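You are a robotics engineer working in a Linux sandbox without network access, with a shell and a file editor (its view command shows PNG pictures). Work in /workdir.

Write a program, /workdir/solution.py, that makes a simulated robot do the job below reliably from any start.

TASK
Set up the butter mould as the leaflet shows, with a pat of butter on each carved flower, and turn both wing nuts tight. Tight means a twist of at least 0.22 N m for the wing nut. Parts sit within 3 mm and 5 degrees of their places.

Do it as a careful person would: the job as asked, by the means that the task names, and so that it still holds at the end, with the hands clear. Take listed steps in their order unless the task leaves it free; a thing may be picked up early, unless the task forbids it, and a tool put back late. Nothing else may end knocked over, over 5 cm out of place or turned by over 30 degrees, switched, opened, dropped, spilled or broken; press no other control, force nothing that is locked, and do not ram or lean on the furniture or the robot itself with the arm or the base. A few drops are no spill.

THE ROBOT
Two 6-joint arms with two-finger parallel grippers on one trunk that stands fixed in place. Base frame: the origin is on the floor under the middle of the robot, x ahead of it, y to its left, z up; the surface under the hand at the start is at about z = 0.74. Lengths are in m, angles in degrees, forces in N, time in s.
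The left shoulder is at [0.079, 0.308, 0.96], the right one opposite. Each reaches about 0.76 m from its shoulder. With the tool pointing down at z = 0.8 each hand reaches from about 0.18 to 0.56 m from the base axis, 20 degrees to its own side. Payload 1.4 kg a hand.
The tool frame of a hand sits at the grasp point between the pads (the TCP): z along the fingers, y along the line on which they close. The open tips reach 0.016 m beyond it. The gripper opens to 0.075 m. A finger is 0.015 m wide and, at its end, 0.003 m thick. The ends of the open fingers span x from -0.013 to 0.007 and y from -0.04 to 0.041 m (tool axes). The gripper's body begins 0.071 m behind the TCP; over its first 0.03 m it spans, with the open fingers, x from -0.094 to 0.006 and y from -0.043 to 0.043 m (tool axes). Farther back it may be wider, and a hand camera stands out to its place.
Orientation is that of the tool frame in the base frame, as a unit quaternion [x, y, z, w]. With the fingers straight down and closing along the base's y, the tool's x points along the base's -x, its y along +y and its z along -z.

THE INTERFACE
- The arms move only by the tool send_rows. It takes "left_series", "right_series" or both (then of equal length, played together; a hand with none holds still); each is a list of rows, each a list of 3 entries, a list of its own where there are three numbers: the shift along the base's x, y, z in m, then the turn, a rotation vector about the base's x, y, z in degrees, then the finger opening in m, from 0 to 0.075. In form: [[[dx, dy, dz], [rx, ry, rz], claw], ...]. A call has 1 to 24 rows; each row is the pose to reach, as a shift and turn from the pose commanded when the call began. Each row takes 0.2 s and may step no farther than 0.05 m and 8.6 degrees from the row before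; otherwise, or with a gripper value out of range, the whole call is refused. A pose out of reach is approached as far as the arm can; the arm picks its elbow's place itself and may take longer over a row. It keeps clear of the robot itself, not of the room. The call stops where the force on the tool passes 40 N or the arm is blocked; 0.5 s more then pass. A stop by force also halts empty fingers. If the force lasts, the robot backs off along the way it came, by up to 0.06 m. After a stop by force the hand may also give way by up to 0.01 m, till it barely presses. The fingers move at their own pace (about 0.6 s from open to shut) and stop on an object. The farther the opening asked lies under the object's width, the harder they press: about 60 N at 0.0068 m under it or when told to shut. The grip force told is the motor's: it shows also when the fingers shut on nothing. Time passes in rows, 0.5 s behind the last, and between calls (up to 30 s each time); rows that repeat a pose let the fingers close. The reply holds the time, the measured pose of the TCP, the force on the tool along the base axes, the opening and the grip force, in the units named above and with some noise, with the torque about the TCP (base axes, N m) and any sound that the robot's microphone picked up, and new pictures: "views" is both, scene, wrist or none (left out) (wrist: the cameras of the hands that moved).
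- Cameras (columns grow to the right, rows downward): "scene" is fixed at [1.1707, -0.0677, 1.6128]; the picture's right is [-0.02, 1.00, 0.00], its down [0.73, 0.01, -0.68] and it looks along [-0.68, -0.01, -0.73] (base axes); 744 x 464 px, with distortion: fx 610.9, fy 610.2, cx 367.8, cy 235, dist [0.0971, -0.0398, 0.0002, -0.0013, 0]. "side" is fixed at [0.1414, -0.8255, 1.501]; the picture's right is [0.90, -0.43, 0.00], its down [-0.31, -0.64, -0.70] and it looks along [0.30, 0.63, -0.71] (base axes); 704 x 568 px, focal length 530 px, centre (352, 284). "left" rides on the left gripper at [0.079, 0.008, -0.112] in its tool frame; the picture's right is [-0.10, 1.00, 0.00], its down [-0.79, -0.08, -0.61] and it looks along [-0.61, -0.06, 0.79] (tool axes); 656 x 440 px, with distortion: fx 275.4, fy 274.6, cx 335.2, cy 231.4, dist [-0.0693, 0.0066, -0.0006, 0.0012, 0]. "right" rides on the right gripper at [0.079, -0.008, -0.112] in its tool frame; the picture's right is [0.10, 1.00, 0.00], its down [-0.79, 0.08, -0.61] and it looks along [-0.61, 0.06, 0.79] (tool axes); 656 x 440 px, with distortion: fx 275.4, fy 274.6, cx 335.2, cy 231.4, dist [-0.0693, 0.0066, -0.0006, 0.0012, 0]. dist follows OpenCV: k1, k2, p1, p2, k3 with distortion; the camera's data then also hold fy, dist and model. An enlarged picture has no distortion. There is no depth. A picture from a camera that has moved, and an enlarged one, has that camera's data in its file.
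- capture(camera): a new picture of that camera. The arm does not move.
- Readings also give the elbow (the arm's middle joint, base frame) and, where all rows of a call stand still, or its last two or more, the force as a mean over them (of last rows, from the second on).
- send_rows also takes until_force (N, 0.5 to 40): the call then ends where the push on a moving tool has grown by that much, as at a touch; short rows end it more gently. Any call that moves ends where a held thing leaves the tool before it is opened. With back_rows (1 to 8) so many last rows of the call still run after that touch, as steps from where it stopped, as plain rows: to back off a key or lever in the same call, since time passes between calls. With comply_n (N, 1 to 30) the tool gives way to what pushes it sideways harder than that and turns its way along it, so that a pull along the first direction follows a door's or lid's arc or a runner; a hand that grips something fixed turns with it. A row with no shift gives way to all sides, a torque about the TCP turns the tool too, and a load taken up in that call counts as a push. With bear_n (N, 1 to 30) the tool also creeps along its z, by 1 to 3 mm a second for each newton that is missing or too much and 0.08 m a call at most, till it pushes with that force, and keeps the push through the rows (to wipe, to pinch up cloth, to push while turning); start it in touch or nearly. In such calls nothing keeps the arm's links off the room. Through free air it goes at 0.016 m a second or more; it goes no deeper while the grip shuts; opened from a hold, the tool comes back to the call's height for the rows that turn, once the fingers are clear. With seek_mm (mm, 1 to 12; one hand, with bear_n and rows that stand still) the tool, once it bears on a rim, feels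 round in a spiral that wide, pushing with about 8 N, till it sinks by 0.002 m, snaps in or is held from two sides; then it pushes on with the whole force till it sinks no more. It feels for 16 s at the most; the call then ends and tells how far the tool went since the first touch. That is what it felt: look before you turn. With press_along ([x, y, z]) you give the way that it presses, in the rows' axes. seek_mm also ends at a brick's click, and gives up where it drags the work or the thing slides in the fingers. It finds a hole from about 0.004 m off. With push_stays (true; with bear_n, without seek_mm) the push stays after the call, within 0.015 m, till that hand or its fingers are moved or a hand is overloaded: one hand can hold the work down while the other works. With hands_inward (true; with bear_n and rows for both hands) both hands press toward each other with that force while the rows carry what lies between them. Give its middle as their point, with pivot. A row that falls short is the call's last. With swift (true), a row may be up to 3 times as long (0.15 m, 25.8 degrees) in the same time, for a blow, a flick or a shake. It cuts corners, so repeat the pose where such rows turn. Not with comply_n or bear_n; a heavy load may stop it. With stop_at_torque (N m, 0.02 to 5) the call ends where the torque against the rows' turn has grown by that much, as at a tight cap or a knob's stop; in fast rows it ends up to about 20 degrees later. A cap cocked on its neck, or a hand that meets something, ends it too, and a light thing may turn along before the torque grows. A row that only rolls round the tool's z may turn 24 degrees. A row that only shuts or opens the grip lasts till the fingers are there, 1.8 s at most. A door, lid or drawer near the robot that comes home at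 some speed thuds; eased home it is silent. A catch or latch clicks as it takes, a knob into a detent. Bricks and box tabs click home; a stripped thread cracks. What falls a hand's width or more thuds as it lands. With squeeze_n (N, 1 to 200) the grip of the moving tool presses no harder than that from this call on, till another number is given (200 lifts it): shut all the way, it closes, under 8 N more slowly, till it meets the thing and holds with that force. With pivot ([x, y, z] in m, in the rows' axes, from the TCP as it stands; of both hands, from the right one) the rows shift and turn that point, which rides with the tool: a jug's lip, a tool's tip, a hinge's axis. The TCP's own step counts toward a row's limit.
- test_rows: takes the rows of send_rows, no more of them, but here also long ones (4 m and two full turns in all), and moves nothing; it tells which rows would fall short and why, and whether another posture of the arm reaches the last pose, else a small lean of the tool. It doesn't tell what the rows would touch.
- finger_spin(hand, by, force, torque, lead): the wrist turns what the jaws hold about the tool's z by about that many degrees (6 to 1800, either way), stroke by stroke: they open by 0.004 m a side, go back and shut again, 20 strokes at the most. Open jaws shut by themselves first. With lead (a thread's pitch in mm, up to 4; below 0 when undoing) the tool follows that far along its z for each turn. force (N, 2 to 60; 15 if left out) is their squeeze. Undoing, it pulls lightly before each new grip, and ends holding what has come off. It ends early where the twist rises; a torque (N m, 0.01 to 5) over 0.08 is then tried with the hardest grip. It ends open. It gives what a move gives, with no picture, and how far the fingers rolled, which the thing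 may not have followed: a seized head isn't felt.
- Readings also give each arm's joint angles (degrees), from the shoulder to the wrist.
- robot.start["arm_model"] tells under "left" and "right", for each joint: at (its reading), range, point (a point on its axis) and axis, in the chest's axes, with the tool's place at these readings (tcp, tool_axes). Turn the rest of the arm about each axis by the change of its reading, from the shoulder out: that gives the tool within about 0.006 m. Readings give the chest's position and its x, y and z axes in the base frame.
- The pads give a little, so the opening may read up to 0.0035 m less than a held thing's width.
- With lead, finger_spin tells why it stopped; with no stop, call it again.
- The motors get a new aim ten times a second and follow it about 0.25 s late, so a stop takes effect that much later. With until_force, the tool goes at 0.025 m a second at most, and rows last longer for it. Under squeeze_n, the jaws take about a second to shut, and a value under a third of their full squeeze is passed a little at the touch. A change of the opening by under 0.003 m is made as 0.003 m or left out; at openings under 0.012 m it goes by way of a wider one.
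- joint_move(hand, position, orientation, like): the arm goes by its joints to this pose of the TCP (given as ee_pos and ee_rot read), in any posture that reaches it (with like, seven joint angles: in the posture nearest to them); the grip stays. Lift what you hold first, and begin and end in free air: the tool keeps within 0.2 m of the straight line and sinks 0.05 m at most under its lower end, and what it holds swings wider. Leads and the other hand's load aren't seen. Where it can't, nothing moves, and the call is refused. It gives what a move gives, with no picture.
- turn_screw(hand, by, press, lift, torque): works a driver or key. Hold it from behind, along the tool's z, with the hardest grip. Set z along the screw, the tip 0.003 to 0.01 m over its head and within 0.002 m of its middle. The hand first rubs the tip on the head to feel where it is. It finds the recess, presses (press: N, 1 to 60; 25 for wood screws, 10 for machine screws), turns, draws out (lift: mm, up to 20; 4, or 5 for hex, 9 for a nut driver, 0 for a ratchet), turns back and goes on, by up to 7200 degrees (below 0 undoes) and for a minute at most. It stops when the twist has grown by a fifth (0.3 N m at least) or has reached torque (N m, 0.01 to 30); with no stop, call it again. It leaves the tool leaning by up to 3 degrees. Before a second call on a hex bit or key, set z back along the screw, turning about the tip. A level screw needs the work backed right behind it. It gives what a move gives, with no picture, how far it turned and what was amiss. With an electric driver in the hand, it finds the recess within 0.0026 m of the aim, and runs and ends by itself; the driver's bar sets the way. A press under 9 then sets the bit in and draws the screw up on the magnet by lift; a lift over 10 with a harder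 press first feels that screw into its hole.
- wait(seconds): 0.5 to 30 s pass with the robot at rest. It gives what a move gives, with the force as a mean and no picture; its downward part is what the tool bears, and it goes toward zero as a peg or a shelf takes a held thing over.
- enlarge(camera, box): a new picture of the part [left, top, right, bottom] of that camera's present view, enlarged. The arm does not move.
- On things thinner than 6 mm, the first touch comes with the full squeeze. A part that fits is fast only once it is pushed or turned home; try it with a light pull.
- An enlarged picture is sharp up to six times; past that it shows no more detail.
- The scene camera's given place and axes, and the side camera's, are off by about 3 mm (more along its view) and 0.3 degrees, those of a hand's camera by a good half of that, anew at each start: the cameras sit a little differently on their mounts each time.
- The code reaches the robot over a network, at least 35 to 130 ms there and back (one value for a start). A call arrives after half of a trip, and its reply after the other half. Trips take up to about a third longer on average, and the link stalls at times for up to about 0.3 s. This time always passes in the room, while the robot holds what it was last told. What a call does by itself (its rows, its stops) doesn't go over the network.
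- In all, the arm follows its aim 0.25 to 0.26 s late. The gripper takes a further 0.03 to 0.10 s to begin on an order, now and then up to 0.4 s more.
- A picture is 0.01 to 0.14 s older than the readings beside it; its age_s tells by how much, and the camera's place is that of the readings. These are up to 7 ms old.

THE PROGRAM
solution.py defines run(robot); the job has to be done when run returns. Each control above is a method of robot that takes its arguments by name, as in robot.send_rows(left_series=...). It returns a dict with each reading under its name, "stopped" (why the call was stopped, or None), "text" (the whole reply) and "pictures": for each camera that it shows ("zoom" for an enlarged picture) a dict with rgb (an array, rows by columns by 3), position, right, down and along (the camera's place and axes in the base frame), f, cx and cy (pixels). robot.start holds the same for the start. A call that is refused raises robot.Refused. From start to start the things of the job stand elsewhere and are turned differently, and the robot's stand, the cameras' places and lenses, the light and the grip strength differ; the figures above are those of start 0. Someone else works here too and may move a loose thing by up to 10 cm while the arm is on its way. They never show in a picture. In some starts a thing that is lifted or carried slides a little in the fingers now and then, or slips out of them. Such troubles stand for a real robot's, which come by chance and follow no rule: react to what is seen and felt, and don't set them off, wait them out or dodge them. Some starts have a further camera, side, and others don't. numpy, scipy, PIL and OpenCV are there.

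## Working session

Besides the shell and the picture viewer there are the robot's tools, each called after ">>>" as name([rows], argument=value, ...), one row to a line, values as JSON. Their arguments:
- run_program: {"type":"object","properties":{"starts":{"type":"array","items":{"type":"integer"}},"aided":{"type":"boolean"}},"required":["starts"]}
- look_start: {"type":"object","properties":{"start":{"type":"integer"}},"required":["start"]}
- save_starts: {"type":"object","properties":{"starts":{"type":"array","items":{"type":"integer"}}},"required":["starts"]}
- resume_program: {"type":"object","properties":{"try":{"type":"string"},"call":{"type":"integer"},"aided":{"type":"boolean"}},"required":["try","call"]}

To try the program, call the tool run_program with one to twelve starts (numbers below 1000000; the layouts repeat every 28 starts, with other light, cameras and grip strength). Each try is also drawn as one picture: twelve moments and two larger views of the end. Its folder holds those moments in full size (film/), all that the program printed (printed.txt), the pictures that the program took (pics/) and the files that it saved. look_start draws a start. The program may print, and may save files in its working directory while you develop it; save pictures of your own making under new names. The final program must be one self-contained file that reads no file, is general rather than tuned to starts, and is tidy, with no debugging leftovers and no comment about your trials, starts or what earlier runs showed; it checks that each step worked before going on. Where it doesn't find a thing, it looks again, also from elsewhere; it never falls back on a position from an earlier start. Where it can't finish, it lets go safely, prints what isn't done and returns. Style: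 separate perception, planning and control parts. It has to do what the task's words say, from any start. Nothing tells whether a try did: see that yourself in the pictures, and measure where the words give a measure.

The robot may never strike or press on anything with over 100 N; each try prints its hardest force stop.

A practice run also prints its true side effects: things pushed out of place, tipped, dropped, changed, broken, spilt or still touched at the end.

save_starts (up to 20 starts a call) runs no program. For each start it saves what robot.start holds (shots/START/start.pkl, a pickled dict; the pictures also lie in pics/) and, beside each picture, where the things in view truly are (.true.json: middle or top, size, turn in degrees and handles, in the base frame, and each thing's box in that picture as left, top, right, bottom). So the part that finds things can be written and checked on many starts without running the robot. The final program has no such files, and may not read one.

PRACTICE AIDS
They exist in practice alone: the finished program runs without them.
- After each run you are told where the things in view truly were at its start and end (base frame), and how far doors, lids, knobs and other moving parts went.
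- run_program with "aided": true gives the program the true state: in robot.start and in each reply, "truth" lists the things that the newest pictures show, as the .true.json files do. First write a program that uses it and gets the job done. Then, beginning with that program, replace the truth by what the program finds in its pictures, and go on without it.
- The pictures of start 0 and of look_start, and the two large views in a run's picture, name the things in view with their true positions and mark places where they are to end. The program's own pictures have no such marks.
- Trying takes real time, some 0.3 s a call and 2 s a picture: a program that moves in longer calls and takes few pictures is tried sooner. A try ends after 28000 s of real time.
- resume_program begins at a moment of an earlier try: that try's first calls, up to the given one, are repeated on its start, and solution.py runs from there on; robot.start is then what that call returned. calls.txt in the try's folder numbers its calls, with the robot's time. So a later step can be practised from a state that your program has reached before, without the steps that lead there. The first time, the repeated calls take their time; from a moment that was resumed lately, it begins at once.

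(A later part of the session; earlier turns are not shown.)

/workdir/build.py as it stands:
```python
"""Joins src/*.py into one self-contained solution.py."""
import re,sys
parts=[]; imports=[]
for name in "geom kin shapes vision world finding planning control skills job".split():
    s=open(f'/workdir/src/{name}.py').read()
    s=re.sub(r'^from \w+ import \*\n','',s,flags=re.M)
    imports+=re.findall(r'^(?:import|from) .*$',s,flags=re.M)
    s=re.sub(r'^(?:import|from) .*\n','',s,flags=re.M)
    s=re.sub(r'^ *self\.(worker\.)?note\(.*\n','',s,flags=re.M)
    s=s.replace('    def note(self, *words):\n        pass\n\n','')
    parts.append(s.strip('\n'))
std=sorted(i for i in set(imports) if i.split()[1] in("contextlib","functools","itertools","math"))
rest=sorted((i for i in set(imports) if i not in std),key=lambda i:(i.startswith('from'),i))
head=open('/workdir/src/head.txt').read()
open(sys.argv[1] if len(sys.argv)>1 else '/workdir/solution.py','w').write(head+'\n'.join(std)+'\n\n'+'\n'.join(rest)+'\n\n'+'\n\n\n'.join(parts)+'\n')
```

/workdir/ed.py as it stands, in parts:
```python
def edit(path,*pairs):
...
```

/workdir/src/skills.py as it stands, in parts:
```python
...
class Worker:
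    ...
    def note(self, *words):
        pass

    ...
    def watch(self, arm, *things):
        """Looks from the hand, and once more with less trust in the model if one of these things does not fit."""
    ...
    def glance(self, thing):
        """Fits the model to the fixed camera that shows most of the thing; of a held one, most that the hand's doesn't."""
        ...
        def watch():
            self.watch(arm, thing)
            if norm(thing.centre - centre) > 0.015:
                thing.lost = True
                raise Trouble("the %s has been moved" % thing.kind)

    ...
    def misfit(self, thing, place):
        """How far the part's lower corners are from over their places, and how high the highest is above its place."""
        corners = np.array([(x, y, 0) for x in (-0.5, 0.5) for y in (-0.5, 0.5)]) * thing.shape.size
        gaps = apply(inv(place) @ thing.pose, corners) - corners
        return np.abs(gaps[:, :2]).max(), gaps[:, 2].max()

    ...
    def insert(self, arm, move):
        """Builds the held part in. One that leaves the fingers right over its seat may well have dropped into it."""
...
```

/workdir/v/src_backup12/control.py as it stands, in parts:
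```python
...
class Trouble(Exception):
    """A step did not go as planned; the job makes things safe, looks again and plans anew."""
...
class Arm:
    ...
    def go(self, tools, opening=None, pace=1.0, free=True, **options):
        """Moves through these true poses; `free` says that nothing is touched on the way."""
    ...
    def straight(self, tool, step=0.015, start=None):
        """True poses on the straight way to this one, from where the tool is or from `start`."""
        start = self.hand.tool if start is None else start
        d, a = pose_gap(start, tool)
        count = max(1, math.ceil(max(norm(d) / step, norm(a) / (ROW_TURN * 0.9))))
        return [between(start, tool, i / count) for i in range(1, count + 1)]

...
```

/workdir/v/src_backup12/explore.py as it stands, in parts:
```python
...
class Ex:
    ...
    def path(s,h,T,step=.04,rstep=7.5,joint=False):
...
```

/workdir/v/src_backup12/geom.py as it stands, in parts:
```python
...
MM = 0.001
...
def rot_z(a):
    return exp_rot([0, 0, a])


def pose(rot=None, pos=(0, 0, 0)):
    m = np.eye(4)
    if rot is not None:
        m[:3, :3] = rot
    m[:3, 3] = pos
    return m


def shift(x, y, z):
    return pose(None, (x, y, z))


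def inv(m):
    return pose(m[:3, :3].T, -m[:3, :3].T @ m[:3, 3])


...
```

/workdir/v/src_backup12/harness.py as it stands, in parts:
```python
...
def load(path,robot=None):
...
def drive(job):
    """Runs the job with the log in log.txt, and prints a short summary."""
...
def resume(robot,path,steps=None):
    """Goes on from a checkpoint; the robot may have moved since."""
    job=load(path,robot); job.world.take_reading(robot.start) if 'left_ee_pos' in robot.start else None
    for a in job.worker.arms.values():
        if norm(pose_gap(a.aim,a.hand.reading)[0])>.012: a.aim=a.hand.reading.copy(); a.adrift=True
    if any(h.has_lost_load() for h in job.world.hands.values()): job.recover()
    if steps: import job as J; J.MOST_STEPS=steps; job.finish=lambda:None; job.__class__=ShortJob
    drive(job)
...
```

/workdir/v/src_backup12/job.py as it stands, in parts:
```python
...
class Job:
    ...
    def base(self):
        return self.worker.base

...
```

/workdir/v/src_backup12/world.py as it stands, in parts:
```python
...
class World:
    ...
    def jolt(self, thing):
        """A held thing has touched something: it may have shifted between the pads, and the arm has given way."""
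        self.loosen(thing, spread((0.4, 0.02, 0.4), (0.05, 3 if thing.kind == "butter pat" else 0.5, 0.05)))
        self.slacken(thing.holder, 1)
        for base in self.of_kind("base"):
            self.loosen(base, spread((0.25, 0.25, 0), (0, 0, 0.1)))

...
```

```bash
cd /workdir; grep -E "^\[(15[0-9]|16[0-9]|17[0-5]) " runs/080_start20/log.txt | cut -c1-170; echo; grep -E "^\[(15[0-9]|16[0-3]) " runs/063_start36/log.txt | cut -c1-170; echo;  grep -E "^\[(14[5-9]|15[0-9]) " runs/084_start26/log.txt | cut -c1-170; sed -n 84,135p src/shapes.py; grep -n -A8 '"down"' src/harness.py | head -30
```

```text
[151 421s] grasp miss [0.6 -0.1 0.4] [0.1 0.1 0.0]
[152 422s] width 9.2 10.0
[153 424s] inward [0. 0. 0.]
[155 430s] align [-1.7 -3.3 61.2] [-0.2 -0.1 -0.5]
[157 433s] align [-0.7 1.2 50.1] [0.6 0.2 0.0]
[158 437s] down [-0.5 2.0 37.8] [0.5 0.4 -0.0] entry 50 cmd 43 F [0.4 -1.2 -0.3] off [0.0 0.0 0.0] 
[159 440s] down [0.3 0.8 11.7] [0.1 -0.2 0.2] entry 22 cmd 15 F [0.6 -0.5 1.4] off [0.0 0.0 0.0] 
[160 442s] down [0.6 0.5 11.5] [-0.2 -0.6 0.1] entry 0 cmd 0 F [0.7 -1.7 7.1] off [0.0 0.0 0.0] 
[163 449s] align [-1.2 1.5 58.2] [0.3 0.0 0.2]
[166 453s] align [-1.4 1.2 51.8] [0.2 0.2 0.3]
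[167 456s] down [-1.3 0.6 39.6] [0.1 0.1 -0.2] entry 50 cmd 43 F [0.1 0.6 0.2] off [0.0 0.0 0.0] 
[168 459s] down [0.5 0.3 16.7] [-0.1 -0.2 -0.3] entry 22 cmd 15 F [-0.2 0.6 0.3] off [0.0 0.0 0.0] 
[169 462s] down [1.0 0.0 11.4] [-0.3 -0.4 -0.4] entry 0 cmd 0 F [2.4 -1.6 6.2] off [0.0 0.0 0.0] 
[171 466s] placed [0.4 0.3 -0.2] [-0.0 0.1 -0.2]
[171 466s] === move cross board left cost 9.2 lean 40 w 10 [434.6 172.0 748.2] -> [401.5 -140.0 764.2] True 
[174 473s] grasp miss [0.2 -0.5 -1.2] [0.3 0.2 -0.3]
[175 475s] width 9.2 10.0

[150 361s] width 9.0 10.0
[153 369s] align [0.4 -0.4 59.7] [-0.2 0.2 -0.2]
[155 371s] align [1.4 1.1 54.5] [0.1 -0.2 0.3]
[156 374s] down [0.8 -0.4 43.3] [0.0 -0.2 0.2] entry 50 cmd 43 F [-1.6 -1.0 -0.1] off [0.0 0.0 0.0] T z67 t0
[157 377s] down [0.3 -0.8 14.9] [0.0 -0.0 0.2] entry 22 cmd 15 F [-0.2 -0.4 0.9] off [0.0 0.0 0.0] T z39 t0
[158 380s] down [0.5 -0.8 11.9] [0.0 -0.0 0.1] entry 0 cmd 0 F [0.9 -0.7 8.1] off [0.0 0.0 0.0] T z36 t0
[160 384s] placed [-0.3 -0.6 2.0] [-0.6 -0.2 -0.1]
[160 384s] === move cross board left cost 0.1 lean 20 w 10 [366.0 307.9 748.7] -> [350.6 -59.9 764.4] True 
[163 391s] grasp miss [0.6 -0.2 0.1] [-0.1 0.0 0.1]

[147 391s] grasp miss [0.5 -0.5 -0.2] [0.1 0.3 0.1]
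[148 392s] width 9.0 10.0
[149 394s] inward [0. 0. 0.]
[151 400s] align [-0.4 0.9 59.4] [-0.1 0.4 -0.3]
[152 400s] glance side cross 0.95/199 base 0.90/403 | bad: ['press', 'carve']
[153 403s] align [-0.2 1.0 54.5] [-0.1 0.1 -0.0]
[154 406s] down [-0.2 0.9 43.1] [0.0 0.3 0.0] entry 50 cmd 43 F [1.3 -2.4 0.9] off [0.0 0.0 0.0] 
[155 409s] down [0.0 0.5 16.2] [0.0 0.2 0.1] entry 22 cmd 15 F [-0.4 -0.9 0.0] off [0.0 0.0 0.0] 
[156 411s] down [0.0 0.5 6.0] [-0.2 -0.1 0.1] entry 0 cmd 0 F [0.3 0.5 1.7] off [0.0 0.0 0.0] 
[158 414s] placed [0.1 0.3 -0.1] [0.1 0.2 0.2]
[158 414s] === move cross board left cost 0.1 lean 20 w 10 [393.2 302.6 748.1] -> [369.4 -61.8 764.1] True 
            s.rod(way * 39 + peg, 3, 24, 29, rounding=1.5)
    return s.done()


def make_board(name, half, height, slots, half_slot, depth, from_top):
    s = Shape(name, (2 * half, 10, height))
    edge, floor = (height, height - depth) if from_top else (0, depth)
    notched = [(x + way * half_slot, z) for x in slots for way, z in ((-1, edge), (-1, floor), (1, floor), (1, edge))]
    outline = [(-half, edge), *notched, (half, edge), (half, height - edge), (-half, height - edge)]
    s.prism(outline[::-1] if from_top else outline, -5, 5, STANDING, rounding=1.15)
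    s.block((-half, half), (-5, 5), (floor, height - edge))
    walls = [-half, *(x + way * half_slot for x in slots for way in (-1, 1)), half]
    for span in zip(walls[::2], walls[1::2]):
        s.block(span, (-5, 5), (floor, edge))
    return s.done()


def make_butter(squeezed=(1, 1)):
    return make_box("butter pat", 32 * squeezed[0], 22 * squeezed[1], 28, 2).done()


def make_cell_butter():
    """A pat as it shows in its cell: snug against the walls, which shade its rounded edges."""
    s = make_butter((0.98, 0.97))
    s.snug = True
    return s


def make_block():
    s = make_box("pressing block", 33, 23, 10.5, 1.4)
    s.rod(0, 10.2, 10.5, 32, rounding=1.4)
    return s.done()


def make_bar():
    s = make_box("press bar", 135, 14, 14, 1.3)
    for way in (-1, 1):
        s.prism(circle(way * 118, 5.5), 0, 14, ribs=False, inward=True)
    return s.done()


def make_nut():
    s = Shape("wing nut", (46, 18, 23))
    s.rod(0, 9, 0, 12, ends=(1, 1))
    s.prism(circle(0, 4), 0, 12, ribs=False, inward=True)
    wing = np.array([(8, 2.4), (16.9, 5.3), (23, 16.4), (19.8, 23), (13.4, 23), (7.9, 12.1)])
    for outline in (wing, (wing * [-1, 1])[::-1]):
        s.prism(outline, -1.8, 1.8, STANDING, rounding=0.4)
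        s.solid([(x, y, z) for x, z in outline for y in (-1.8, 1.8)])
    return s.done()
```

```bash
cd /workdir; cp -r src v/src_backup13; python - <<'E'
from ed import edit
edit('skills',
 ('''    def lower_in(self, arm, move):
''','''    def press_home(self, arm, thing, end, drop):
        """Lowers the part the last bit. One that lands on a neighbour's edge is worked to and fro under a light push."""
        def tool(aside, height):
            return self.base.pose @ end @ shift(0, aside * MM, height) @ inv(thing.grip)

        for sway in (0, 2, -3, 4, -5):
            way = [arm.hand.tool]
            for aside in (sway, -sway, sway, -sway, 0) if sway else (0,):
                way += arm.straight(tool(aside, drop or -3 * MM), 0.005, way[-1])
                way += way[-1:] * bool(sway)
            arm.go(way[1:], free=False, look=True)
            self.world.jolt(thing)
            self.watch(arm, thing, self.base)
            if drop or sway:
                self.glance(thing)
            self.note("down", thing, self.base.pose @ end, 0, 0, arm.hand.force, np.array([0, sway * MM, 0]))
            if drop or self.misfit(thing, self.base.pose @ end)[1] < 3 * MM:
                return

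    def lower_in(self, arm, move):
'''),
 (('''            end = pose(rot_z(offset[2] / 2), (*offset[:2] / 2, seat.drop or -3 * MM))
''','''            raise Trouble("the %s does not go down" % thing.kind)
'''),'''            self.press_home(arm, thing, local @ pose(rot_z(offset[2] / 2), (*offset[:2] / 2, 0)), seat.drop)
        if self.misfit(thing, self.base.pose @ local)[1] > (seat.drop + 9 * MM if seat.drop else 5 * MM):
'''))
E
grep -n -A22 "def lower_in" src/skills.py; grep -n -A3 "^def shift" src/geom.py; grep -n -A22 "def resume" src/harness.py; grep -n -A10 "def jolt" src/world.py
cat > solution.py <<'E'
import sys; sys.path.insert(0,'/workdir/src')
from harness import *
def run(robot): resume(robot,'/workdir/runs/084_start47/ck/185.pkl',2)
E
```

```text
516:    def lower_in(self, arm, move):
517-        """Brings the held part over its seat and down into it."""
518-        thing, (seat, local) = move.thing, move.goal
519-        self.travel(arm, self.base.pose @ raised(local, seat.entries[0] + 0.022) @ inv(thing.grip))
520-        self.world.jolt(thing)
521-        self.watch(arm, thing, self.base)
522-        self.check_grip(move)
523-        self.hover(arm, thing, local, seat.entries[0] + 0.009, 4 * MM)
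524-        self.glance(thing)
525-        self.check_grip(move)
526-        if thing.kind == "long side":
527-            self.sweep_in(arm, thing, local)
528-        else:
529-            self.hover(arm, thing, local, seat.entries[0] + 0.004, (1.1 if seat.drop else 1.5) * MM)
530-            for entry in seat.entries:
531-                offset = self.peck(arm, thing, local, entry, max(entry - 7 * MM, -3 * MM))
532-            self.press_home(arm, thing, local @ pose(rot_z(offset[2] / 2), (*offset[:2] / 2, 0)), seat.drop)
533-        if self.misfit(thing, self.base.pose @ local)[1] > (seat.drop + 9 * MM if seat.drop else 5 * MM):
534-            raise Trouble("the %s does not go down" % thing.kind)
535-
536-    def insert(self, arm, move):
537-        """Builds the held part in. One that leaves the fingers right over its seat may well have dropped into it."""
538-        thing, (seat, local) = move.thing, move.goal
54:def shift(x, y, z):
55-    return pose(None, (x, y, z))
56-
57-
132:def resume(robot,path,steps=None):
133-    """Goes on from a checkpoint; the robot may have moved since."""
134-    job=load(path,robot); job.world.take_reading(robot.start) if 'left_ee_pos' in robot.start else None
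135-    for a in job.worker.arms.values():
136-        if norm(pose_gap(a.aim,a.hand.reading)[0])>.012: a.aim=a.hand.reading.copy(); a.adrift=True
137-    if any(h.has_lost_load() for h in job.world.hands.values()): job.recover()
138-    if steps: import job as J; J.MOST_STEPS=steps; job.finish=lambda:None; job.__class__=ShortJob
139-    drive(job)
140-class ShortJob(DevJob):
141-    def __getstate__(s): return {k:v for k,v in s.__dict__.items() if k!='finish'}
229:    def jolt(self, thing):
230-        """A held thing has touched something: it may have shifted between the pads, and the arm has given way."""
231-        self.loosen(thing, spread((0.4, 0.02, 0.4), (0.05, 3 if thing.kind == "butter pat" else 0.5, 0.05)))
232-        self.slacken(thing.holder, 1)
233-        for base in self.of_kind("base"):
234-            self.loosen(base, spread((0.25, 0.25, 0), (0, 0, 0.1)))
235-
236-    def slacken(self, hand, times):
237-        slack = self.slots[hand][Hand.SLACK]
238-        self.cov[np.ix_(slack, slack)] += hand.slack_cov() * times
239-
```

>>> resume_program(try="084_start47", call=185)

```text
start 47: the program ran to its end; ended at 537 s after 31 calls; force stops 0; side effects: none; picture: runs/085_start47/film.png
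truly, at the start (base frame, m): mould base middle [0.408, 0.063, 0.8], turned 150.0 degrees; long side middle [0.397, 0.495, 0.776], turned 12.0 degrees; long side middle [0.407, 0.446, 0.776], turned 12.0 degrees; cross board middle [0.418, 0.397, 0.773], turned 12.0 degrees; cross board middle [0.429, 0.349, 0.773], turned 12.0 degrees; cross board middle [0.439, 0.3, 0.773], turned 12.0 degrees; carved plate middle [0.656, 0.388, 0.746], turned -96.0 degrees; butter pat middle [0.275, -0.141, 0.762], turned 21.0 degrees; pressing block middle [0.574, 0.254, 0.756], turned 81.0 degrees; carved plate middle [0.648, -0.225, 0.746], turned -180.0 degrees; butter pat middle [0.306, -0.221, 0.762], turned 21.0 degrees; pressing block middle [0.468, -0.163, 0.756], turned 175.0 degrees; press bar middle [0.449, -0.379, 0.747], turned -168.0 degrees; wing nut middle [0.236, 0.304, 0.749], turned -111.0 degrees; wing nut middle [0.27, 0.232, 0.749], turned -65.0 degrees; butter slate middle [0.291, -0.181, 0.744], turned -69.0 degrees
truly, at the end (base frame, m): mould base middle [0.399, 0.034, 0.8], turned 102.0 degrees; long side middle [0.428, 0.04, 0.786], turned -78.0 degrees; long side middle [0.371, 0.028, 0.786], turned -78.0 degrees; cross board middle [0.399, 0.034, 0.789], turned 12.0 degrees; cross board middle [0.415, -0.043, 0.789], turned 12.0 degrees; cross board middle [0.384, 0.111, 0.789], turned 11.0 degrees; carved plate middle [0.407, -0.005, 0.77], turned -78.0 degrees; butter pat middle [0.275, -0.141, 0.762], turned 21.0 degrees; pressing block middle [0.574, 0.254, 0.756], turned 81.0 degrees; carved plate middle [0.391, 0.072, 0.77], turned -79.0 degrees; butter pat middle [0.306, -0.221, 0.762], turned 21.0 degrees; pressing block middle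 [0.468, -0.163, 0.756], turned 175.0 degrees; press bar middle [0.449, -0.379, 0.747], turned -168.0 degrees; wing nut middle [0.303, 0.286, 0.751], turned 9.0 degrees; wing nut middle [0.451, -0.273, 0.751], turned 34.0 degrees; little fir middle [0.33, -0.54, 0.767], turned -90.0 degrees
calls 216 troubles 0 ['STUCK too many tries have failed'] STUCK too many tries have failed
```

```bash
cd /workdir; cut -c1-170 runs/085_start47/log.txt | head -40
```

```text
[185 472s] === move cross board left cost 0.3 lean 20 w 10 [424.2 343.7 747.5] -> [406.9 -47.7 763.9] True 
[190 481s] grasp miss [0.4 -0.7 0.3] [-0.2 0.0 -0.3]
[191 482s] width 9.1 10.0
[192 484s] inward [0. 0. 0.]
[194 489s] align [1.7 1.4 56.0] [0.5 -0.2 0.0]
[197 493s] align [0.3 -0.2 53.0] [0.0 0.0 0.1]
[198 496s] down [0.7 -0.3 43.4] [-0.2 -0.1 0.2] entry 50 cmd 43 F [0.4 0.1 0.0] off [0.0 0.0 0.0] 
[199 499s] down [0.8 -0.0 15.0] [-0.1 -0.1 0.1] entry 22 cmd 15 F [-1.2 2.5 -0.5] off [0.0 0.0 0.0] 
[200 502s] look l cross 1.00/36 base 0.88/350 | bad: ['carve']
[200 502s] down [0.7 -0.0 -0.1] [-0.2 -0.1 0.1] entry 0 cmd 0 F [0.0 0.0 1.9] off [0.0 0.0 0.0] 
[202 506s] placed [0.1 0.1 0.2] [0.2 0.2 0.1]
CK 202 413s real 9s cpu
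[202 506s] === move cross board left cost 0.0 lean 10 w 10 [434.5 294.7 747.4] -> [376.7 105.5 764.1] True 
[203 510s] look l cross 1.00/53 | bad: ['carve']
[205 514s] grasp miss [0.3 -0.4 1.4] [-0.1 0.0 -0.2]
[206 515s] width 9.1 10.0
[207 517s] inward [0. 0. 0.]
[208 521s] look l cross 0.98/39 base 0.80/351 | bad: []
[209 523s] align [-0.9 0.2 58.7] [0.1 0.3 0.1]
[210 523s] glance side cross 0.98/204 base 0.93/211 | bad: ['cross']
[211 525s] align [0.2 0.0 54.8] [0.3 -0.0 0.2]
[212 528s] down [0.7 0.7 43.1] [0.0 -0.2 -0.1] entry 50 cmd 43 F [-0.7 -0.2 0.5] off [0.0 0.0 0.0] 
[213 531s] down [0.2 0.8 14.2] [0.1 -0.0 -0.1] entry 22 cmd 15 F [-0.1 0.8 0.1] off [0.0 0.0 0.0] 
[214 533s] down [0.8 0.6 -0.0] [-0.0 -0.2 -0.3] entry 0 cmd 0 F [-0.5 -0.5 2.2] off [0.0 0.0 0.0] 
[216 537s] look l cross 1.00/55 base 0.80/366 | bad: []
[216 537s] placed [0.3 0.6 0.0] [0.2 0.3 -0.4]
CK 216 469s real 15s cpu
STUCK too many tries have failed
```

```bash
cd /workdir; cat replay.py; sed -n 1,50p src/harness.py | cut -c1-220; sed -n 108,131p src/harness.py | cut -c1-220; ls runs/084_start47/rec | sed -n 183,203p | tr '\n' ' '; sed -n 183,202p runs/084_start47/calls.txt | cut -c1-120
```

```text
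import sys; sys.path.insert(0,'/workdir/src')
import harness
from harness import *
harness.REC=False
class End(Exception): pass
class Rob:
    class Refused(Exception): pass
    start=None
    def __init__(s,d,n,last): s.d,s.n,s.last=d,n,last
    def __getattr__(s,k):
        def call(**kw):
            s.n+=1
            if s.n>s.last: raise End('end')
            kk,kw0,r=pickle.load(open(f'{s.d}/rec/{s.n:03d}.pkl','rb'))
            if kk!=k: raise End(f'{s.n}: wanted {k}, was {kk}')
            return r
        return call
def patch(job):
    for t in job.world.things:
        for k,v in dict(handled=False,guesses=[]).items(): t.__dict__.setdefault(k,v)
def replay(d,n,last):
    d=os.path.abspath(d); job=load(f'{d}/ck/{n:03d}.pkl',Rob(d,n,last)); patch(job)
    os.makedirs('/tmp/rp',exist_ok=True); os.chdir('/tmp/rp')
    try: job.work()
    except End as e: print('END',e)
    os.chdir('/workdir'); return job
if __name__=='__main__': replay(sys.argv[1],int(sys.argv[2]),int(sys.argv[3]))
import os
os.environ.setdefault("OPENBLAS_NUM_THREADS","1")
import pickle, time, os, json, sys
from job import *
import world as W
np.set_printoptions(precision=1,suppress=True,linewidth=170)
SH={{'base':'mould base','slate':'butter slate'}.get(k,k):v for k,v in SHAPES.items()}
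Shape.snug=False
_tr=Hand.take_reading
def _take(s,r): _tr(s,r); s.force=np.array(r[s.name+'_force'])
Hand.take_reading=_take
def truth_pose(t):
    n=t['name']; c=np.array(t['centre'],float); R=rot_z(t['yaw']*DEG)
    if n=='wing nut' and t['tilt']>45:
        R=R@rot_x(math.pi/2); return pose(R,c-R[:,2]*.0115)
    c[2]=t['foot_top_z'][0]; return pose(R,c)
class Link:
    def __init__(s,robot,n=0): s.robot=robot; s.n=n; s.start=robot.start; s.clock=0; s.Refused=robot.Refused; s.truth={}
    def __getattr__(s,k):
        if k.startswith('__') or k=='robot': raise AttributeError(k)
        f=getattr(s.robot,k)
        def call(**kw):
            s.n+=1; r=f(**kw); s.clock=r.get('clock') or s.clock
            if r.get('truth'): s.truth=r['truth']
            if REC: os.makedirs('rec',exist_ok=True); pickle.dump((k,kw,r),open('rec/%03d.pkl'%s.n,'wb'))
            if r['stopped']: print('  [%d] STOP'%s.n,r['stopped'])
            for line in r['text'].split('\n'):
                if not line.startswith(('stops so far','clock','left_','right_','chest','taken','left joints','right joints','truth')) and k!='enlarge': print('  [%d] >'%s.n,line[:300])
            return r
        return call
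    def __getstate__(s): return {k:v for k,v in s.__dict__.items() if k not in('robot','Refused','start')}
def draw(view,bodies,hands=(),scale=2,crop=None,scene=None,spacing=3):
    im=cv2.resize(view.rgb,None,fx=scale,fy=scale,interpolation=cv2.INTER_CUBIC)
    for b in bodies:
        e=visible_edges(view,b,scene or bodies,hands,spacing)
        for p,r in zip(e['pixel'],e['rim']):
            cv2.circle(im,tuple(np.round(((p+.5)*scale-.5)*16).astype(int).tolist()),9,(255,0,255) if r else (0,255,0),-1,cv2.LINE_AA,4)
    if crop: im=im[int(crop[1]*scale):int(crop[3]*scale),int(crop[0]*scale):int(crop[2]*scale)]
    return im
def zoom_box(view,pts,pad=8):
    px=view.project(pts)[0]; lo=np.maximum(px.min(0)-pad,0); hi=np.minimum(px.max(0)+pad,[view.width,view.height])
    return [int(lo[0]),int(lo[1]),int(hi[0]),int(hi[1])] if (hi-lo).min()>8 else None
def add_truth(w,things,cov=spread((1,1,.2),(.2,.2,1))):
    for t in things:
        if t['name'] in SH and t['name']!='leaflet': w.add(Thing(SH[t['name']],truth_pose(t)),cov)
    if not w.of_kind('board stand'):
        c=sorted(w.of_kind('cross board'),key=lambda t:t.pose[1,3])[-1]
        w.add(Thing(SH['board stand'],c.pose@pose(rot_z(-math.pi/2),[0,0,-.008])),cov)
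    if not w.of_kind('slate'):
        a,b=w.of_kind('butter pat'); w.add(Thing(SH['butter slate'],pose(a.pose[:3,:3]@rot_z(math.pi/2),(a.pose[:3,3]+b.pose[:3,3])/2-UP*.008)),spread((3,3,.2),(.2,.2,2)))
T0=time.time()
VERB=False
REC=True

class DevJob(Job):
    def advance(s):
        try: return super().advance()
        except Trouble as e: print('[%d] TROUBLE'%s.worker.link.n,e); raise
        except Stuck: raise
        except Exception: import traceback; print('CRASH',traceback.format_exc()); raise
        finally: save(s)
def drive(job):
    """Runs the job with the log in log.txt, and prints a short summary."""
    import contextlib, traceback
    with open('log.txt','w',buffering=1) as f, contextlib.redirect_stdout(f):
        try: job.work()
        except Stuck as e: print('STUCK',e)
        except Exception: print('CRASH',traceback.format_exc())
        job.finish()
    L=open('log.txt').read().split('\n')
    print('calls',job.worker.link.n,'troubles',sum('TROUBLE' in l for l in L),[l for l in L if l.startswith(('STUCK','CRASH'))],L[-2][:150])
def dev_run(robot):
    link=Link(robot); w=World(robot.start); pickle.dump(robot.start,open('start.pkl','wb'))
    drive(DevJob(DevWorker(link,w,Planner(w))))
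183.pkl 184.pkl 185.pkl 186.pkl 187.pkl 188.pkl 189.pkl 190.pkl 191.pkl 192.pkl 193.pkl 194.pkl 195.pkl 196.pkl 197.pkl 198.pkl 199.pkl 200.pkl 201.pkl 202.pkl 203.pkl 183 468.5 s send_rows
184 470.1 s send_rows
185 472.1 s send_rows
186 475.6 s send_rows
187 477.2 s send_rows
188 479.3 s send_rows
189 480.8 s send_rows
190 481.8 s send_rows
191 483.4 s send_rows
192 487.3 s send_rows
193 489.2 s send_rows
194 490.1 s enlarge
195 491.6 s send_rows
196 494.7 s send_rows
197 498.0 s send_rows
198 500.4 s send_rows
199 502.0 s send_rows
200 504.0 s send_rows
201 508.4 s send_rows
202 510.3 s send_rows
```

```bash
cd /workdir; cat > solution.py <<'E'
import sys; sys.path.insert(0,'/workdir/src')
from harness import *
import job as J
class Hybrid:
    def __init__(s,robot,d,n,last): s.robot,s.d,s.n,s.last,s.start,s.Refused=robot,d,n,last,robot.start,robot.Refused
    def __getattr__(s,k):
        def call(**kw):
            s.n+=1
            if s.n>s.last: return getattr(s.robot,k)(**kw)
            kk,_,r=pickle.load(open(f'{s.d}/rec/{s.n:03d}.pkl','rb')); assert kk==k,(s.n,k,kk)
            return r
        return call
def run(robot):
    d='/workdir/runs/084_start47'
    job=load(d+'/ck/185.pkl',Hybrid(robot,d,185,198))
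    J.MOST_STEPS=1; job.finish=lambda:None; job.__class__=ShortJob
    drive(job)
E
python build.py v/built.py && python lint.py v/built.py
```

```text
unused local front in make_leaflet
unused local low in make_leaflet
unused local angle in edge_maps
unused local pool in edge_maps
unused local disc in edge_maps
unused local k in genexpr
unused local masses in weight_torques
unused local given in find_roughly
unused local pts in stencils
unused local kin in spot
unused local count in floor
unused local spares_part in __init__
unused local face_down in plate_grasps
unused local rests in spots
unused local tools in reach
unused local gap in lying_on
unused local studs in site
unused local upright in carry_base
unused local hand in carry_base
unused local way in carry_base
unused local part in genexpr
unused local aimed in aims
unused local first in go_together
unused local ahead in swing
unused local length in swing
unused local tool in move_base
unused local way in move_base
unused local astray in route
unused local seats in build
unused globals {'tones', 'run', 'Grasps'}
never read []
never set ['capture', 'enlarge', 'equations', 'send_rows', 'start', 'vertices', 'x']
long lines []
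```

>>> resume_program(try="084_start47", call=198)

```text
start 47: the program ran to its end; ended at 514 s after 4 calls; force stops 0; side effects: none; picture: runs/086_start47/film.png
truly, at the start (base frame, m): mould base middle [0.408, 0.063, 0.8], turned 150.0 degrees; long side middle [0.397, 0.495, 0.776], turned 12.0 degrees; long side middle [0.407, 0.446, 0.776], turned 12.0 degrees; cross board middle [0.418, 0.397, 0.773], turned 12.0 degrees; cross board middle [0.429, 0.349, 0.773], turned 12.0 degrees; cross board middle [0.439, 0.3, 0.773], turned 12.0 degrees; carved plate middle [0.656, 0.388, 0.746], turned -96.0 degrees; butter pat middle [0.275, -0.141, 0.762], turned 21.0 degrees; pressing block middle [0.574, 0.254, 0.756], turned 81.0 degrees; carved plate middle [0.648, -0.225, 0.746], turned -180.0 degrees; butter pat middle [0.306, -0.221, 0.762], turned 21.0 degrees; pressing block middle [0.468, -0.163, 0.756], turned 175.0 degrees; press bar middle [0.449, -0.379, 0.747], turned -168.0 degrees; wing nut middle [0.236, 0.304, 0.749], turned -111.0 degrees; wing nut middle [0.27, 0.232, 0.749], turned -65.0 degrees; butter slate middle [0.291, -0.181, 0.744], turned -69.0 degrees
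truly, at the end (base frame, m): mould base middle [0.399, 0.034, 0.8], turned 102.0 degrees; long side middle [0.428, 0.04, 0.786], turned -78.0 degrees; long side middle [0.371, 0.028, 0.786], turned -78.0 degrees; cross board middle [0.399, 0.034, 0.789], turned 12.0 degrees; cross board middle [0.415, -0.043, 0.789], turned 12.0 degrees; cross board middle [0.439, 0.3, 0.773], turned 12.0 degrees; carved plate middle [0.407, -0.005, 0.77], turned -78.0 degrees; butter pat middle [0.275, -0.141, 0.762], turned 21.0 degrees; pressing block middle [0.574, 0.254, 0.756], turned 81.0 degrees; carved plate middle [0.391, 0.072, 0.77], turned -79.0 degrees; butter pat middle [0.306, -0.221, 0.762], turned 21.0 degrees; pressing block middle [0.468, -0.163, 0.756], turned 175.0 degrees; press bar middle [0.449, -0.379, 0.747], turned -168.0 degrees; wing nut middle [0.303, 0.286, 0.751], turned 9.0 degrees; wing nut middle [0.451, -0.273, 0.751], turned 34.0 degrees; butter slate middle [0.291, -0.181, 0.744], turned -69.0 degrees
calls 202 troubles 0 ['STUCK too many tries have failed'] STUCK too many tries have failed
```

```bash
cd /workdir; cut -c1-170 runs/086_start47/log.txt | head -40
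```

```text
[185 472s] === move cross board left cost 0.3 lean 20 w 10 [424.2 343.7 747.5] -> [406.9 -47.7 763.9] True 
[189 481s] grasp miss [0.5 -1.0 -0.2] [-0.1 -0.1 -0.0]
[190 482s] width 9.0 10.0
[191 483s] inward [0. 0. 0.]
[193 489s] align [0.4 1.6 57.7] [0.3 0.1 0.1]
[195 492s] align [0.5 0.6 53.7] [0.0 -0.1 0.2]
[196 495s] down [0.3 0.8 42.2] [0.1 0.0 0.2] entry 50 cmd 43 F [0.7 0.5 0.0] off [0.0 0.0 0.0] 
[197 498s] down [0.4 0.8 15.2] [0.0 -0.1 0.2] entry 22 cmd 15 F [-1.2 1.5 -0.4] off [0.0 0.0 0.0] 
[198 500s] down [0.8 0.4 11.7] [-0.1 -0.2 0.1] entry 0 cmd 0 F [1.1 -1.1 7.0] off [0.0 0.0 0.0] 
[200 510s] glance scene cross 0.99/64 base 0.72/322 | bad: []
[200 510s] down [1.0 0.0 0.2] [0.1 -0.2 0.1] entry 0 cmd 0 F [-0.8 0.0 0.7] off [0.0 2.0 0.0] 
[202 514s] placed [0.2 0.1 0.2] [0.1 0.2 0.0]
CK 202 80s real 8s cpu
STUCK too many tries have failed
```

```bash
cd /workdir; python build.py; wc solution.py; grep -c "note(" solution.py; cp solution.py v/built_087.py; df -h . | tail -1
```

```text
  3108  19516 159811 solution.py
0
/dev/vda        252G   48G   34G  59% /
```

>>> run_program(starts=[62,64,70,71])

```text
start 62: the program ran to its end; ended at 1246 s after 493 calls; force stops 0; side effects: none; picture: runs/087_start62/film.png
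truly, at the start (base frame, m): mould base middle [0.516, 0.102, 0.8], turned -87.0 degrees; long side middle [0.361, 0.48, 0.776], turned -3.0 degrees; long side middle [0.358, 0.43, 0.776], turned -3.0 degrees; cross board middle [0.356, 0.38, 0.773], turned -3.0 degrees; cross board middle [0.354, 0.33, 0.773], turned -3.0 degrees; cross board middle [0.351, 0.28, 0.773], turned -3.0 degrees; carved plate middle [0.668, 0.41, 0.746], turned -168.0 degrees; butter pat middle [0.392, -0.158, 0.762], turned 5.0 degrees; pressing block middle [0.544, 0.325, 0.756], turned -148.0 degrees; carved plate middle [0.592, -0.308, 0.746], turned 120.0 degrees; butter pat middle [0.399, -0.243, 0.762], turned 5.0 degrees; pressing block middle [0.363, 0.061, 0.756], turned -97.0 degrees; press bar middle [0.513, -0.318, 0.747], turned 91.0 degrees; wing nut middle [0.29, 0.046, 0.749], turned 113.0 degrees; wing nut middle [0.343, 0.155, 0.749], turned -172.0 degrees; board stand middle [0.356, 0.38, 0.75], turned -93.0 degrees
truly, at the end (base frame, m): mould base middle [0.386, 0.07, 0.8], turned -93.0 degrees; long side middle [0.415, 0.068, 0.786], turned -93.0 degrees; long side middle [0.357, 0.071, 0.786], turned -93.0 degrees; cross board middle [0.385, 0.07, 0.789], turned -3.0 degrees; cross board middle [0.382, -0.009, 0.789], turned -3.0 degrees; cross board middle [0.389, 0.147, 0.789], turned -3.0 degrees; carved plate middle [0.387, 0.109, 0.77], turned 87.0 degrees; butter pat middle [0.382, 0.03, 0.79], turned 87.0 degrees; pressing block middle [0.383, 0.03, 0.82], turned 88.0 degrees; carved plate middle [0.384, 0.031, 0.77], turned -93.0 degrees; butter pat middle [0.386, 0.109, 0.79], turned 87.0 degrees; pressing block middle [0.387, 0.108, 0.82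], turned -92.0 degrees; press bar middle [0.385, 0.07, 0.844], turned -93.0 degrees; wing nut middle [0.38, -0.048, 0.862], turned -62.0 degrees; wing nut middle [0.391, 0.188, 0.862], turned -130.0 degrees; little fir middle [0.38, -0.54, 0.767], turned -90.0 degrees
Trouble: the part has left the fingers
The mould is set up and both wing nuts are tight.

start 64: the program ran to its end; ended at 1396 s after 566 calls; force stops 0; side effects: none; picture: runs/087_start64/film.png
truly, at the start (base frame, m): mould base middle [0.542, 0.108, 0.8], turned 80.0 degrees; long side middle [0.369, 0.459, 0.776], turned 0.0 degrees; long side middle [0.369, 0.409, 0.776], turned 0.0 degrees; cross board middle [0.369, 0.359, 0.773], turned 0.0 degrees; cross board middle [0.369, 0.309, 0.773], turned 0.0 degrees; cross board middle [0.369, 0.259, 0.773], turned 0.0 degrees; carved plate middle [0.579, 0.384, 0.746], turned -72.0 degrees; butter pat middle [0.392, -0.228, 0.762], turned -4.0 degrees; pressing block middle [0.373, 0.05, 0.756], turned -65.0 degrees; carved plate middle [0.646, -0.333, 0.746], turned -172.0 degrees; butter pat middle [0.386, -0.314, 0.762], turned -4.0 degrees; pressing block middle [0.491, -0.091, 0.756], turned 104.0 degrees; press bar middle [0.287, -0.305, 0.747], turned -91.0 degrees; wing nut middle [0.404, -0.053, 0.749], turned 71.0 degrees; wing nut middle [0.591, -0.102, 0.749], turned 91.0 degrees; little fir middle [0.38, -0.59, 0.767], turned -90.0 degrees
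truly, at the end (base frame, m): mould base middle [0.373, 0.018, 0.8], turned 90.0 degrees; long side middle [0.402, 0.018, 0.786], turned -90.0 degrees; long side middle [0.344, 0.018, 0.786], turned -90.0 degrees; cross board middle [0.372, 0.018, 0.789], turned 0.0 degrees; cross board middle [0.372, -0.06, 0.789], turned 0.0 degrees; cross board middle [0.373, 0.096, 0.789], turned 0.0 degrees; carved plate middle [0.374, -0.022, 0.77], turned -90.0 degrees; butter pat middle [0.374, -0.022, 0.79], turned 90.0 degrees; pressing block middle [0.372, 0.057, 0.82], turned 90.0 degrees; carved plate middle [0.373, 0.056, 0.77], turned -90.0 degrees; butter pat middle [0.371, 0.058, 0.79], turned 90.0 degrees; pressing block middle [0.372, -0.021, 0.82], turned 90.0 degrees; press bar middle [0.373, 0.017, 0.844], turned -90.0 degrees; wing nut middle [0.373, 0.136, 0.862], turned 169.0 degrees; wing nut middle [0.373, -0.1, 0.862], turned -66.0 degrees; little fir middle [0.38, -0.59, 0.767], turned -90.0 degrees
Trouble: the pressing block is not where it should be
Trouble: the part has left the fingers
The mould is set up and both wing nuts are tight.

start 70: the program ran to its end; ended at 1181 s after 466 calls; force stops 0; side effects: none; picture: runs/087_start70/film.png
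truly, at the start (base frame, m): mould base middle [0.469, -0.084, 0.8], turned -83.0 degrees; long side middle [0.373, 0.359, 0.776], turned 5.0 degrees; long side middle [0.378, 0.309, 0.776], turned 5.0 degrees; cross board middle [0.382, 0.259, 0.773], turned 5.0 degrees; cross board middle [0.387, 0.21, 0.773], turned 5.0 degrees; cross board middle [0.392, 0.16, 0.773], turned 5.0 degrees; carved plate middle [0.596, 0.339, 0.746], turned 31.0 degrees; butter pat middle [0.415, -0.301, 0.762], turned -12.0 degrees; pressing block middle [0.531, 0.237, 0.756], turned 52.0 degrees; carved plate middle [0.536, -0.392, 0.746], turned -53.0 degrees; butter pat middle [0.397, -0.385, 0.762], turned -12.0 degrees; pressing block middle [0.676, -0.258, 0.756], turned 142.0 degrees; press bar middle [0.283, -0.395, 0.747], turned -92.0 degrees; wing nut middle [0.602, -0.084, 0.749], turned 116.0 degrees; wing nut middle [0.323, 0.049, 0.749], turned -156.0 degrees; board stand middle [0.382, 0.259, 0.75], turned -85.0 degrees
truly, at the end (base frame, m): mould base middle [0.364, -0.043, 0.8], turned -87.0 degrees; long side middle [0.393, -0.042, 0.786], turned -87.0 degrees; long side middle [0.335, -0.044, 0.786], turned -87.0 degrees; cross board middle [0.364, -0.043, 0.789], turned 2.0 degrees; cross board middle [0.36, 0.035, 0.789], turned 3.0 degrees; cross board middle [0.367, -0.121, 0.789], turned 3.0 degrees; carved plate middle [0.362, -0.003, 0.77], turned -88.0 degrees; butter pat middle [0.364, -0.005, 0.79], turned 93.0 degrees; pressing block middle [0.367, -0.083, 0.82], turned -87.0 degrees; carved plate middle [0.366, -0.081, 0.77], turned 93.0 degrees; butter pat middle [0.367, -0.081, 0.79], turned 92.0 degrees; pressing block middle [0.363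, -0.004, 0.82], turned 93.0 degrees; press bar middle [0.365, -0.043, 0.844], turned 92.0 degrees; wing nut middle [0.37, -0.161, 0.862], turned -78.0 degrees; wing nut middle [0.359, 0.075, 0.862], turned -140.0 degrees; butter slate middle [0.406, -0.343, 0.744], turned -102.0 degrees
The mould is set up and both wing nuts are tight.

start 71: the program ran to its end; ended at 1282 s after 513 calls; force stops 0; side effects: none; picture: runs/087_start71/film.png
truly, at the start (base frame, m): mould base middle [0.464, 0.136, 0.8], turned 177.0 degrees; long side middle [0.382, 0.449, 0.776], turned -18.0 degrees; long side middle [0.367, 0.401, 0.776], turned -18.0 degrees; cross board middle [0.351, 0.353, 0.773], turned -18.0 degrees; cross board middle [0.336, 0.306, 0.773], turned -18.0 degrees; cross board middle [0.321, 0.258, 0.773], turned -18.0 degrees; carved plate middle [0.726, 0.36, 0.746], turned 50.0 degrees; butter pat middle [0.384, -0.232, 0.762], turned 6.0 degrees; pressing block middle [0.595, 0.311, 0.756], turned 127.0 degrees; carved plate middle [0.567, -0.337, 0.746], turned -64.0 degrees; butter pat middle [0.394, -0.317, 0.762], turned 6.0 degrees; pressing block middle [0.495, -0.118, 0.756], turned 158.0 degrees; press bar middle [0.295, -0.221, 0.747], turned -88.0 degrees; wing nut middle [0.49, -0.044, 0.749], turned -96.0 degrees; wing nut middle [0.413, -0.117, 0.749], turned -148.0 degrees; board stand middle [0.351, 0.353, 0.75], turned -108.0 degrees
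truly, at the end (base frame, m): mould base middle [0.394, 0.017, 0.8], turned -94.0 degrees; long side middle [0.423, 0.014, 0.786], turned -94.0 degrees; long side middle [0.365, 0.018, 0.786], turned -94.0 degrees; cross board middle [0.394, 0.016, 0.789], turned -4.0 degrees; cross board middle [0.389, -0.062, 0.789], turned -4.0 degrees; cross board middle [0.399, 0.094, 0.789], turned -4.0 degrees; carved plate middle [0.396, 0.056, 0.77], turned 86.0 degrees; butter pat middle [0.391, -0.02, 0.79], turned 86.0 degrees; pressing block middle [0.392, -0.024, 0.82], turned 86.0 degrees; carved plate middle [0.392, -0.022, 0.77], turned 86.0 degrees; butter pat middle [0.399, 0.054, 0.79], turned 86.0 degrees; pressing block middle [0.397, 0.056, 0.82], turned 86.0 degrees; press bar middle [0.394, 0.017, 0.844], turned -94.0 degrees; wing nut middle [0.402, 0.134, 0.862], turned -126.0 degrees; wing nut middle [0.386, -0.101, 0.862], turned -75.0 degrees; board stand middle [0.351, 0.353, 0.75], turned -108.0 degrees
Trouble: the part has left the fingers
The mould is set up and both wing nuts are tight.
```

```bash
cd /workdir; cat t_but4.py; python t_but4.py | grep -E "^08[0-7]"; ls runs/087_start71 | head -20
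```

```text
import sys,glob,pickle,re,os
for d in sorted(glob.glob('runs/0[3-9]*_start*')):
    if not os.path.exists(d+'/log.txt') or not os.path.exists(d+'/rec'): continue
    L=open(d+'/log.txt').read().split('\n'); cur=None
    for l in L:
        if '=== move' in l: cur=l if 'butter' in l else None
        m=re.match(r'\[(\d+) .*\] width (\S+) (\S+)',l)
        if m and cur:
            n=int(m[1]); h='left' if ' left ' in cur else 'right'; out=[]
            for k in range(n,n+7):
                try: kk,kw,r=pickle.load(open(f'{d}/rec/{k:03d}.pkl','rb'))
                except FileNotFoundError: break
                if h+'_width' in r: out.append('%.1f/%.1f'%(r[h+'_width']*1000,r[h+'_grasp_force']))
            kk,kw,r=pickle.load(open(f'{d}/rec/{n:03d}.pkl','rb')); r0=pickle.load(open(f'{d}/rec/{n-1:03d}.pkl','rb'))[2]
            print(d[5:],n,h[0],m[3],'dt %.1f'%(r['clock']-r0['clock']),' '.join(out))
080_start20 220 r 44.0 dt 1.6 41.8/4.9 41.8/4.4 41.8/4.7 41.8/4.9 41.8/4.4 41.8/4.3
080_start20 247 r 44.0 dt 2.5 42.8/2.1 15.3/0.0 27.4/0.1 27.4/0.0 61.4/0.1 61.4/0.0
080_start20 258 r 44.0 dt 2.3 42.8/2.3 42.8/1.9 42.8/2.6 42.8/2.2 42.8/2.6 42.8/2.5
080_start21 184 r 44.0 dt 2.7 42.6/3.1 42.6/2.7 42.6/3.6 42.6/3.1 42.6/2.9 42.6/3.4
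080_start21 212 r 44.0 dt 1.8 42.2/4.4 42.2/4.7 42.2/4.7 42.2/3.9 42.2/3.9 42.2/4.4
080_start22 310 r 44.0 dt 2.1 42.3/3.5 42.3/3.1 42.3/3.2 42.3/3.5 42.3/3.3 42.3/2.7
080_start22 332 r 44.0 dt 2.8 43.0/2.1 43.0/2.3 43.0/2.5 43.0/2.6 43.0/2.0 43.0/2.4
083_start24 226 r 44.0 dt 2.6 42.5/2.1 42.5/2.3 42.5/2.6 42.5/2.8 42.5/2.7 42.5/2.4
083_start24 246 r 44.0 dt 2.6 42.5/3.4 42.5/3.1 42.5/3.2 42.5/3.9 42.5/2.8 42.5/3.4
083_start25 230 r 44.0 dt 2.5 42.4/2.7 42.4/2.5 42.4/2.9 42.4/3.1 42.4/3.1 42.4/2.8
083_start25 248 r 44.0 dt 2.5 42.1/4.2 42.1/3.8 42.1/3.6 42.1/4.1 42.1/3.6 42.1/3.9
083_start50 318 l 44.0 dt 1.6 42.9/1.9 42.9/1.7 42.9/1.9 42.9/1.9 42.9/1.7 42.9/2.0
083_start50 339 l 44.0 dt 2.2 42.7/3.1 42.5/3.1 42.7/2.9 42.5/2.7 42.7/2.8 42.5/2.4
083_start51 240 r 44.0 dt 1.8 42.4/4.2 42.4/3.5 42.4/4.0 42.4/4.0 42.4/4.1 42.4/3.9
083_start51 271 r 44.0 dt 2.6 42.4/3.5 42.4/2.9 42.4/3.1 42.4/3.4 42.4/3.2 42.4/3.4
084_start26 192 r 44.0 dt 2.2 42.4/3.4 42.4/3.2 42.4/2.8 42.4/3.2 42.4/3.1 42.4/3.1
084_start26 210 r 44.0 dt 2.5 42.8/2.3 42.8/1.9 42.8/2.2 42.8/1.9 42.8/2.7 42.8/2.3
084_start27 192 r 44.0 dt 2.2 42.6/3.7 42.6/2.9 42.6/3.1 42.6/3.0 42.6/3.2 42.6/3.3
084_start27 216 r 44.0 dt 2.5 42.8/2.7 42.8/2.5 42.8/2.0 42.8/2.0 42.8/2.0 42.8/2.6
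084_start46 313 r 44.0 dt 0.9 43.3/2.1 43.3/2.1 24.1/0.1 61.4/0.1 61.4/0.2 61.4/0.1
084_start46 327 r 44.0 dt 1.5 42.9/2.0 42.9/1.1 42.9/2.0 42.9/1.7 42.9/1.4 42.9/1.7
084_start46 351 r 44.0 dt 1.6 42.9/2.1 42.9/1.2 42.9/1.6 42.9/1.7 42.9/1.0 42.9/1.7
084_start47 219 r 44.0 dt 2.5 42.6/3.2 42.6/2.7 42.6/3.0 42.6/2.8 42.6/3.0 42.6/2.8
084_start47 241 r 64.0 dt 1.9 62.0/2.9 62.0/3.0 62.0/2.6 62.0/2.8 62.0/2.4 62.0/2.8
calls.txt
film
film.png
pics
printed.txt
solution.py
```

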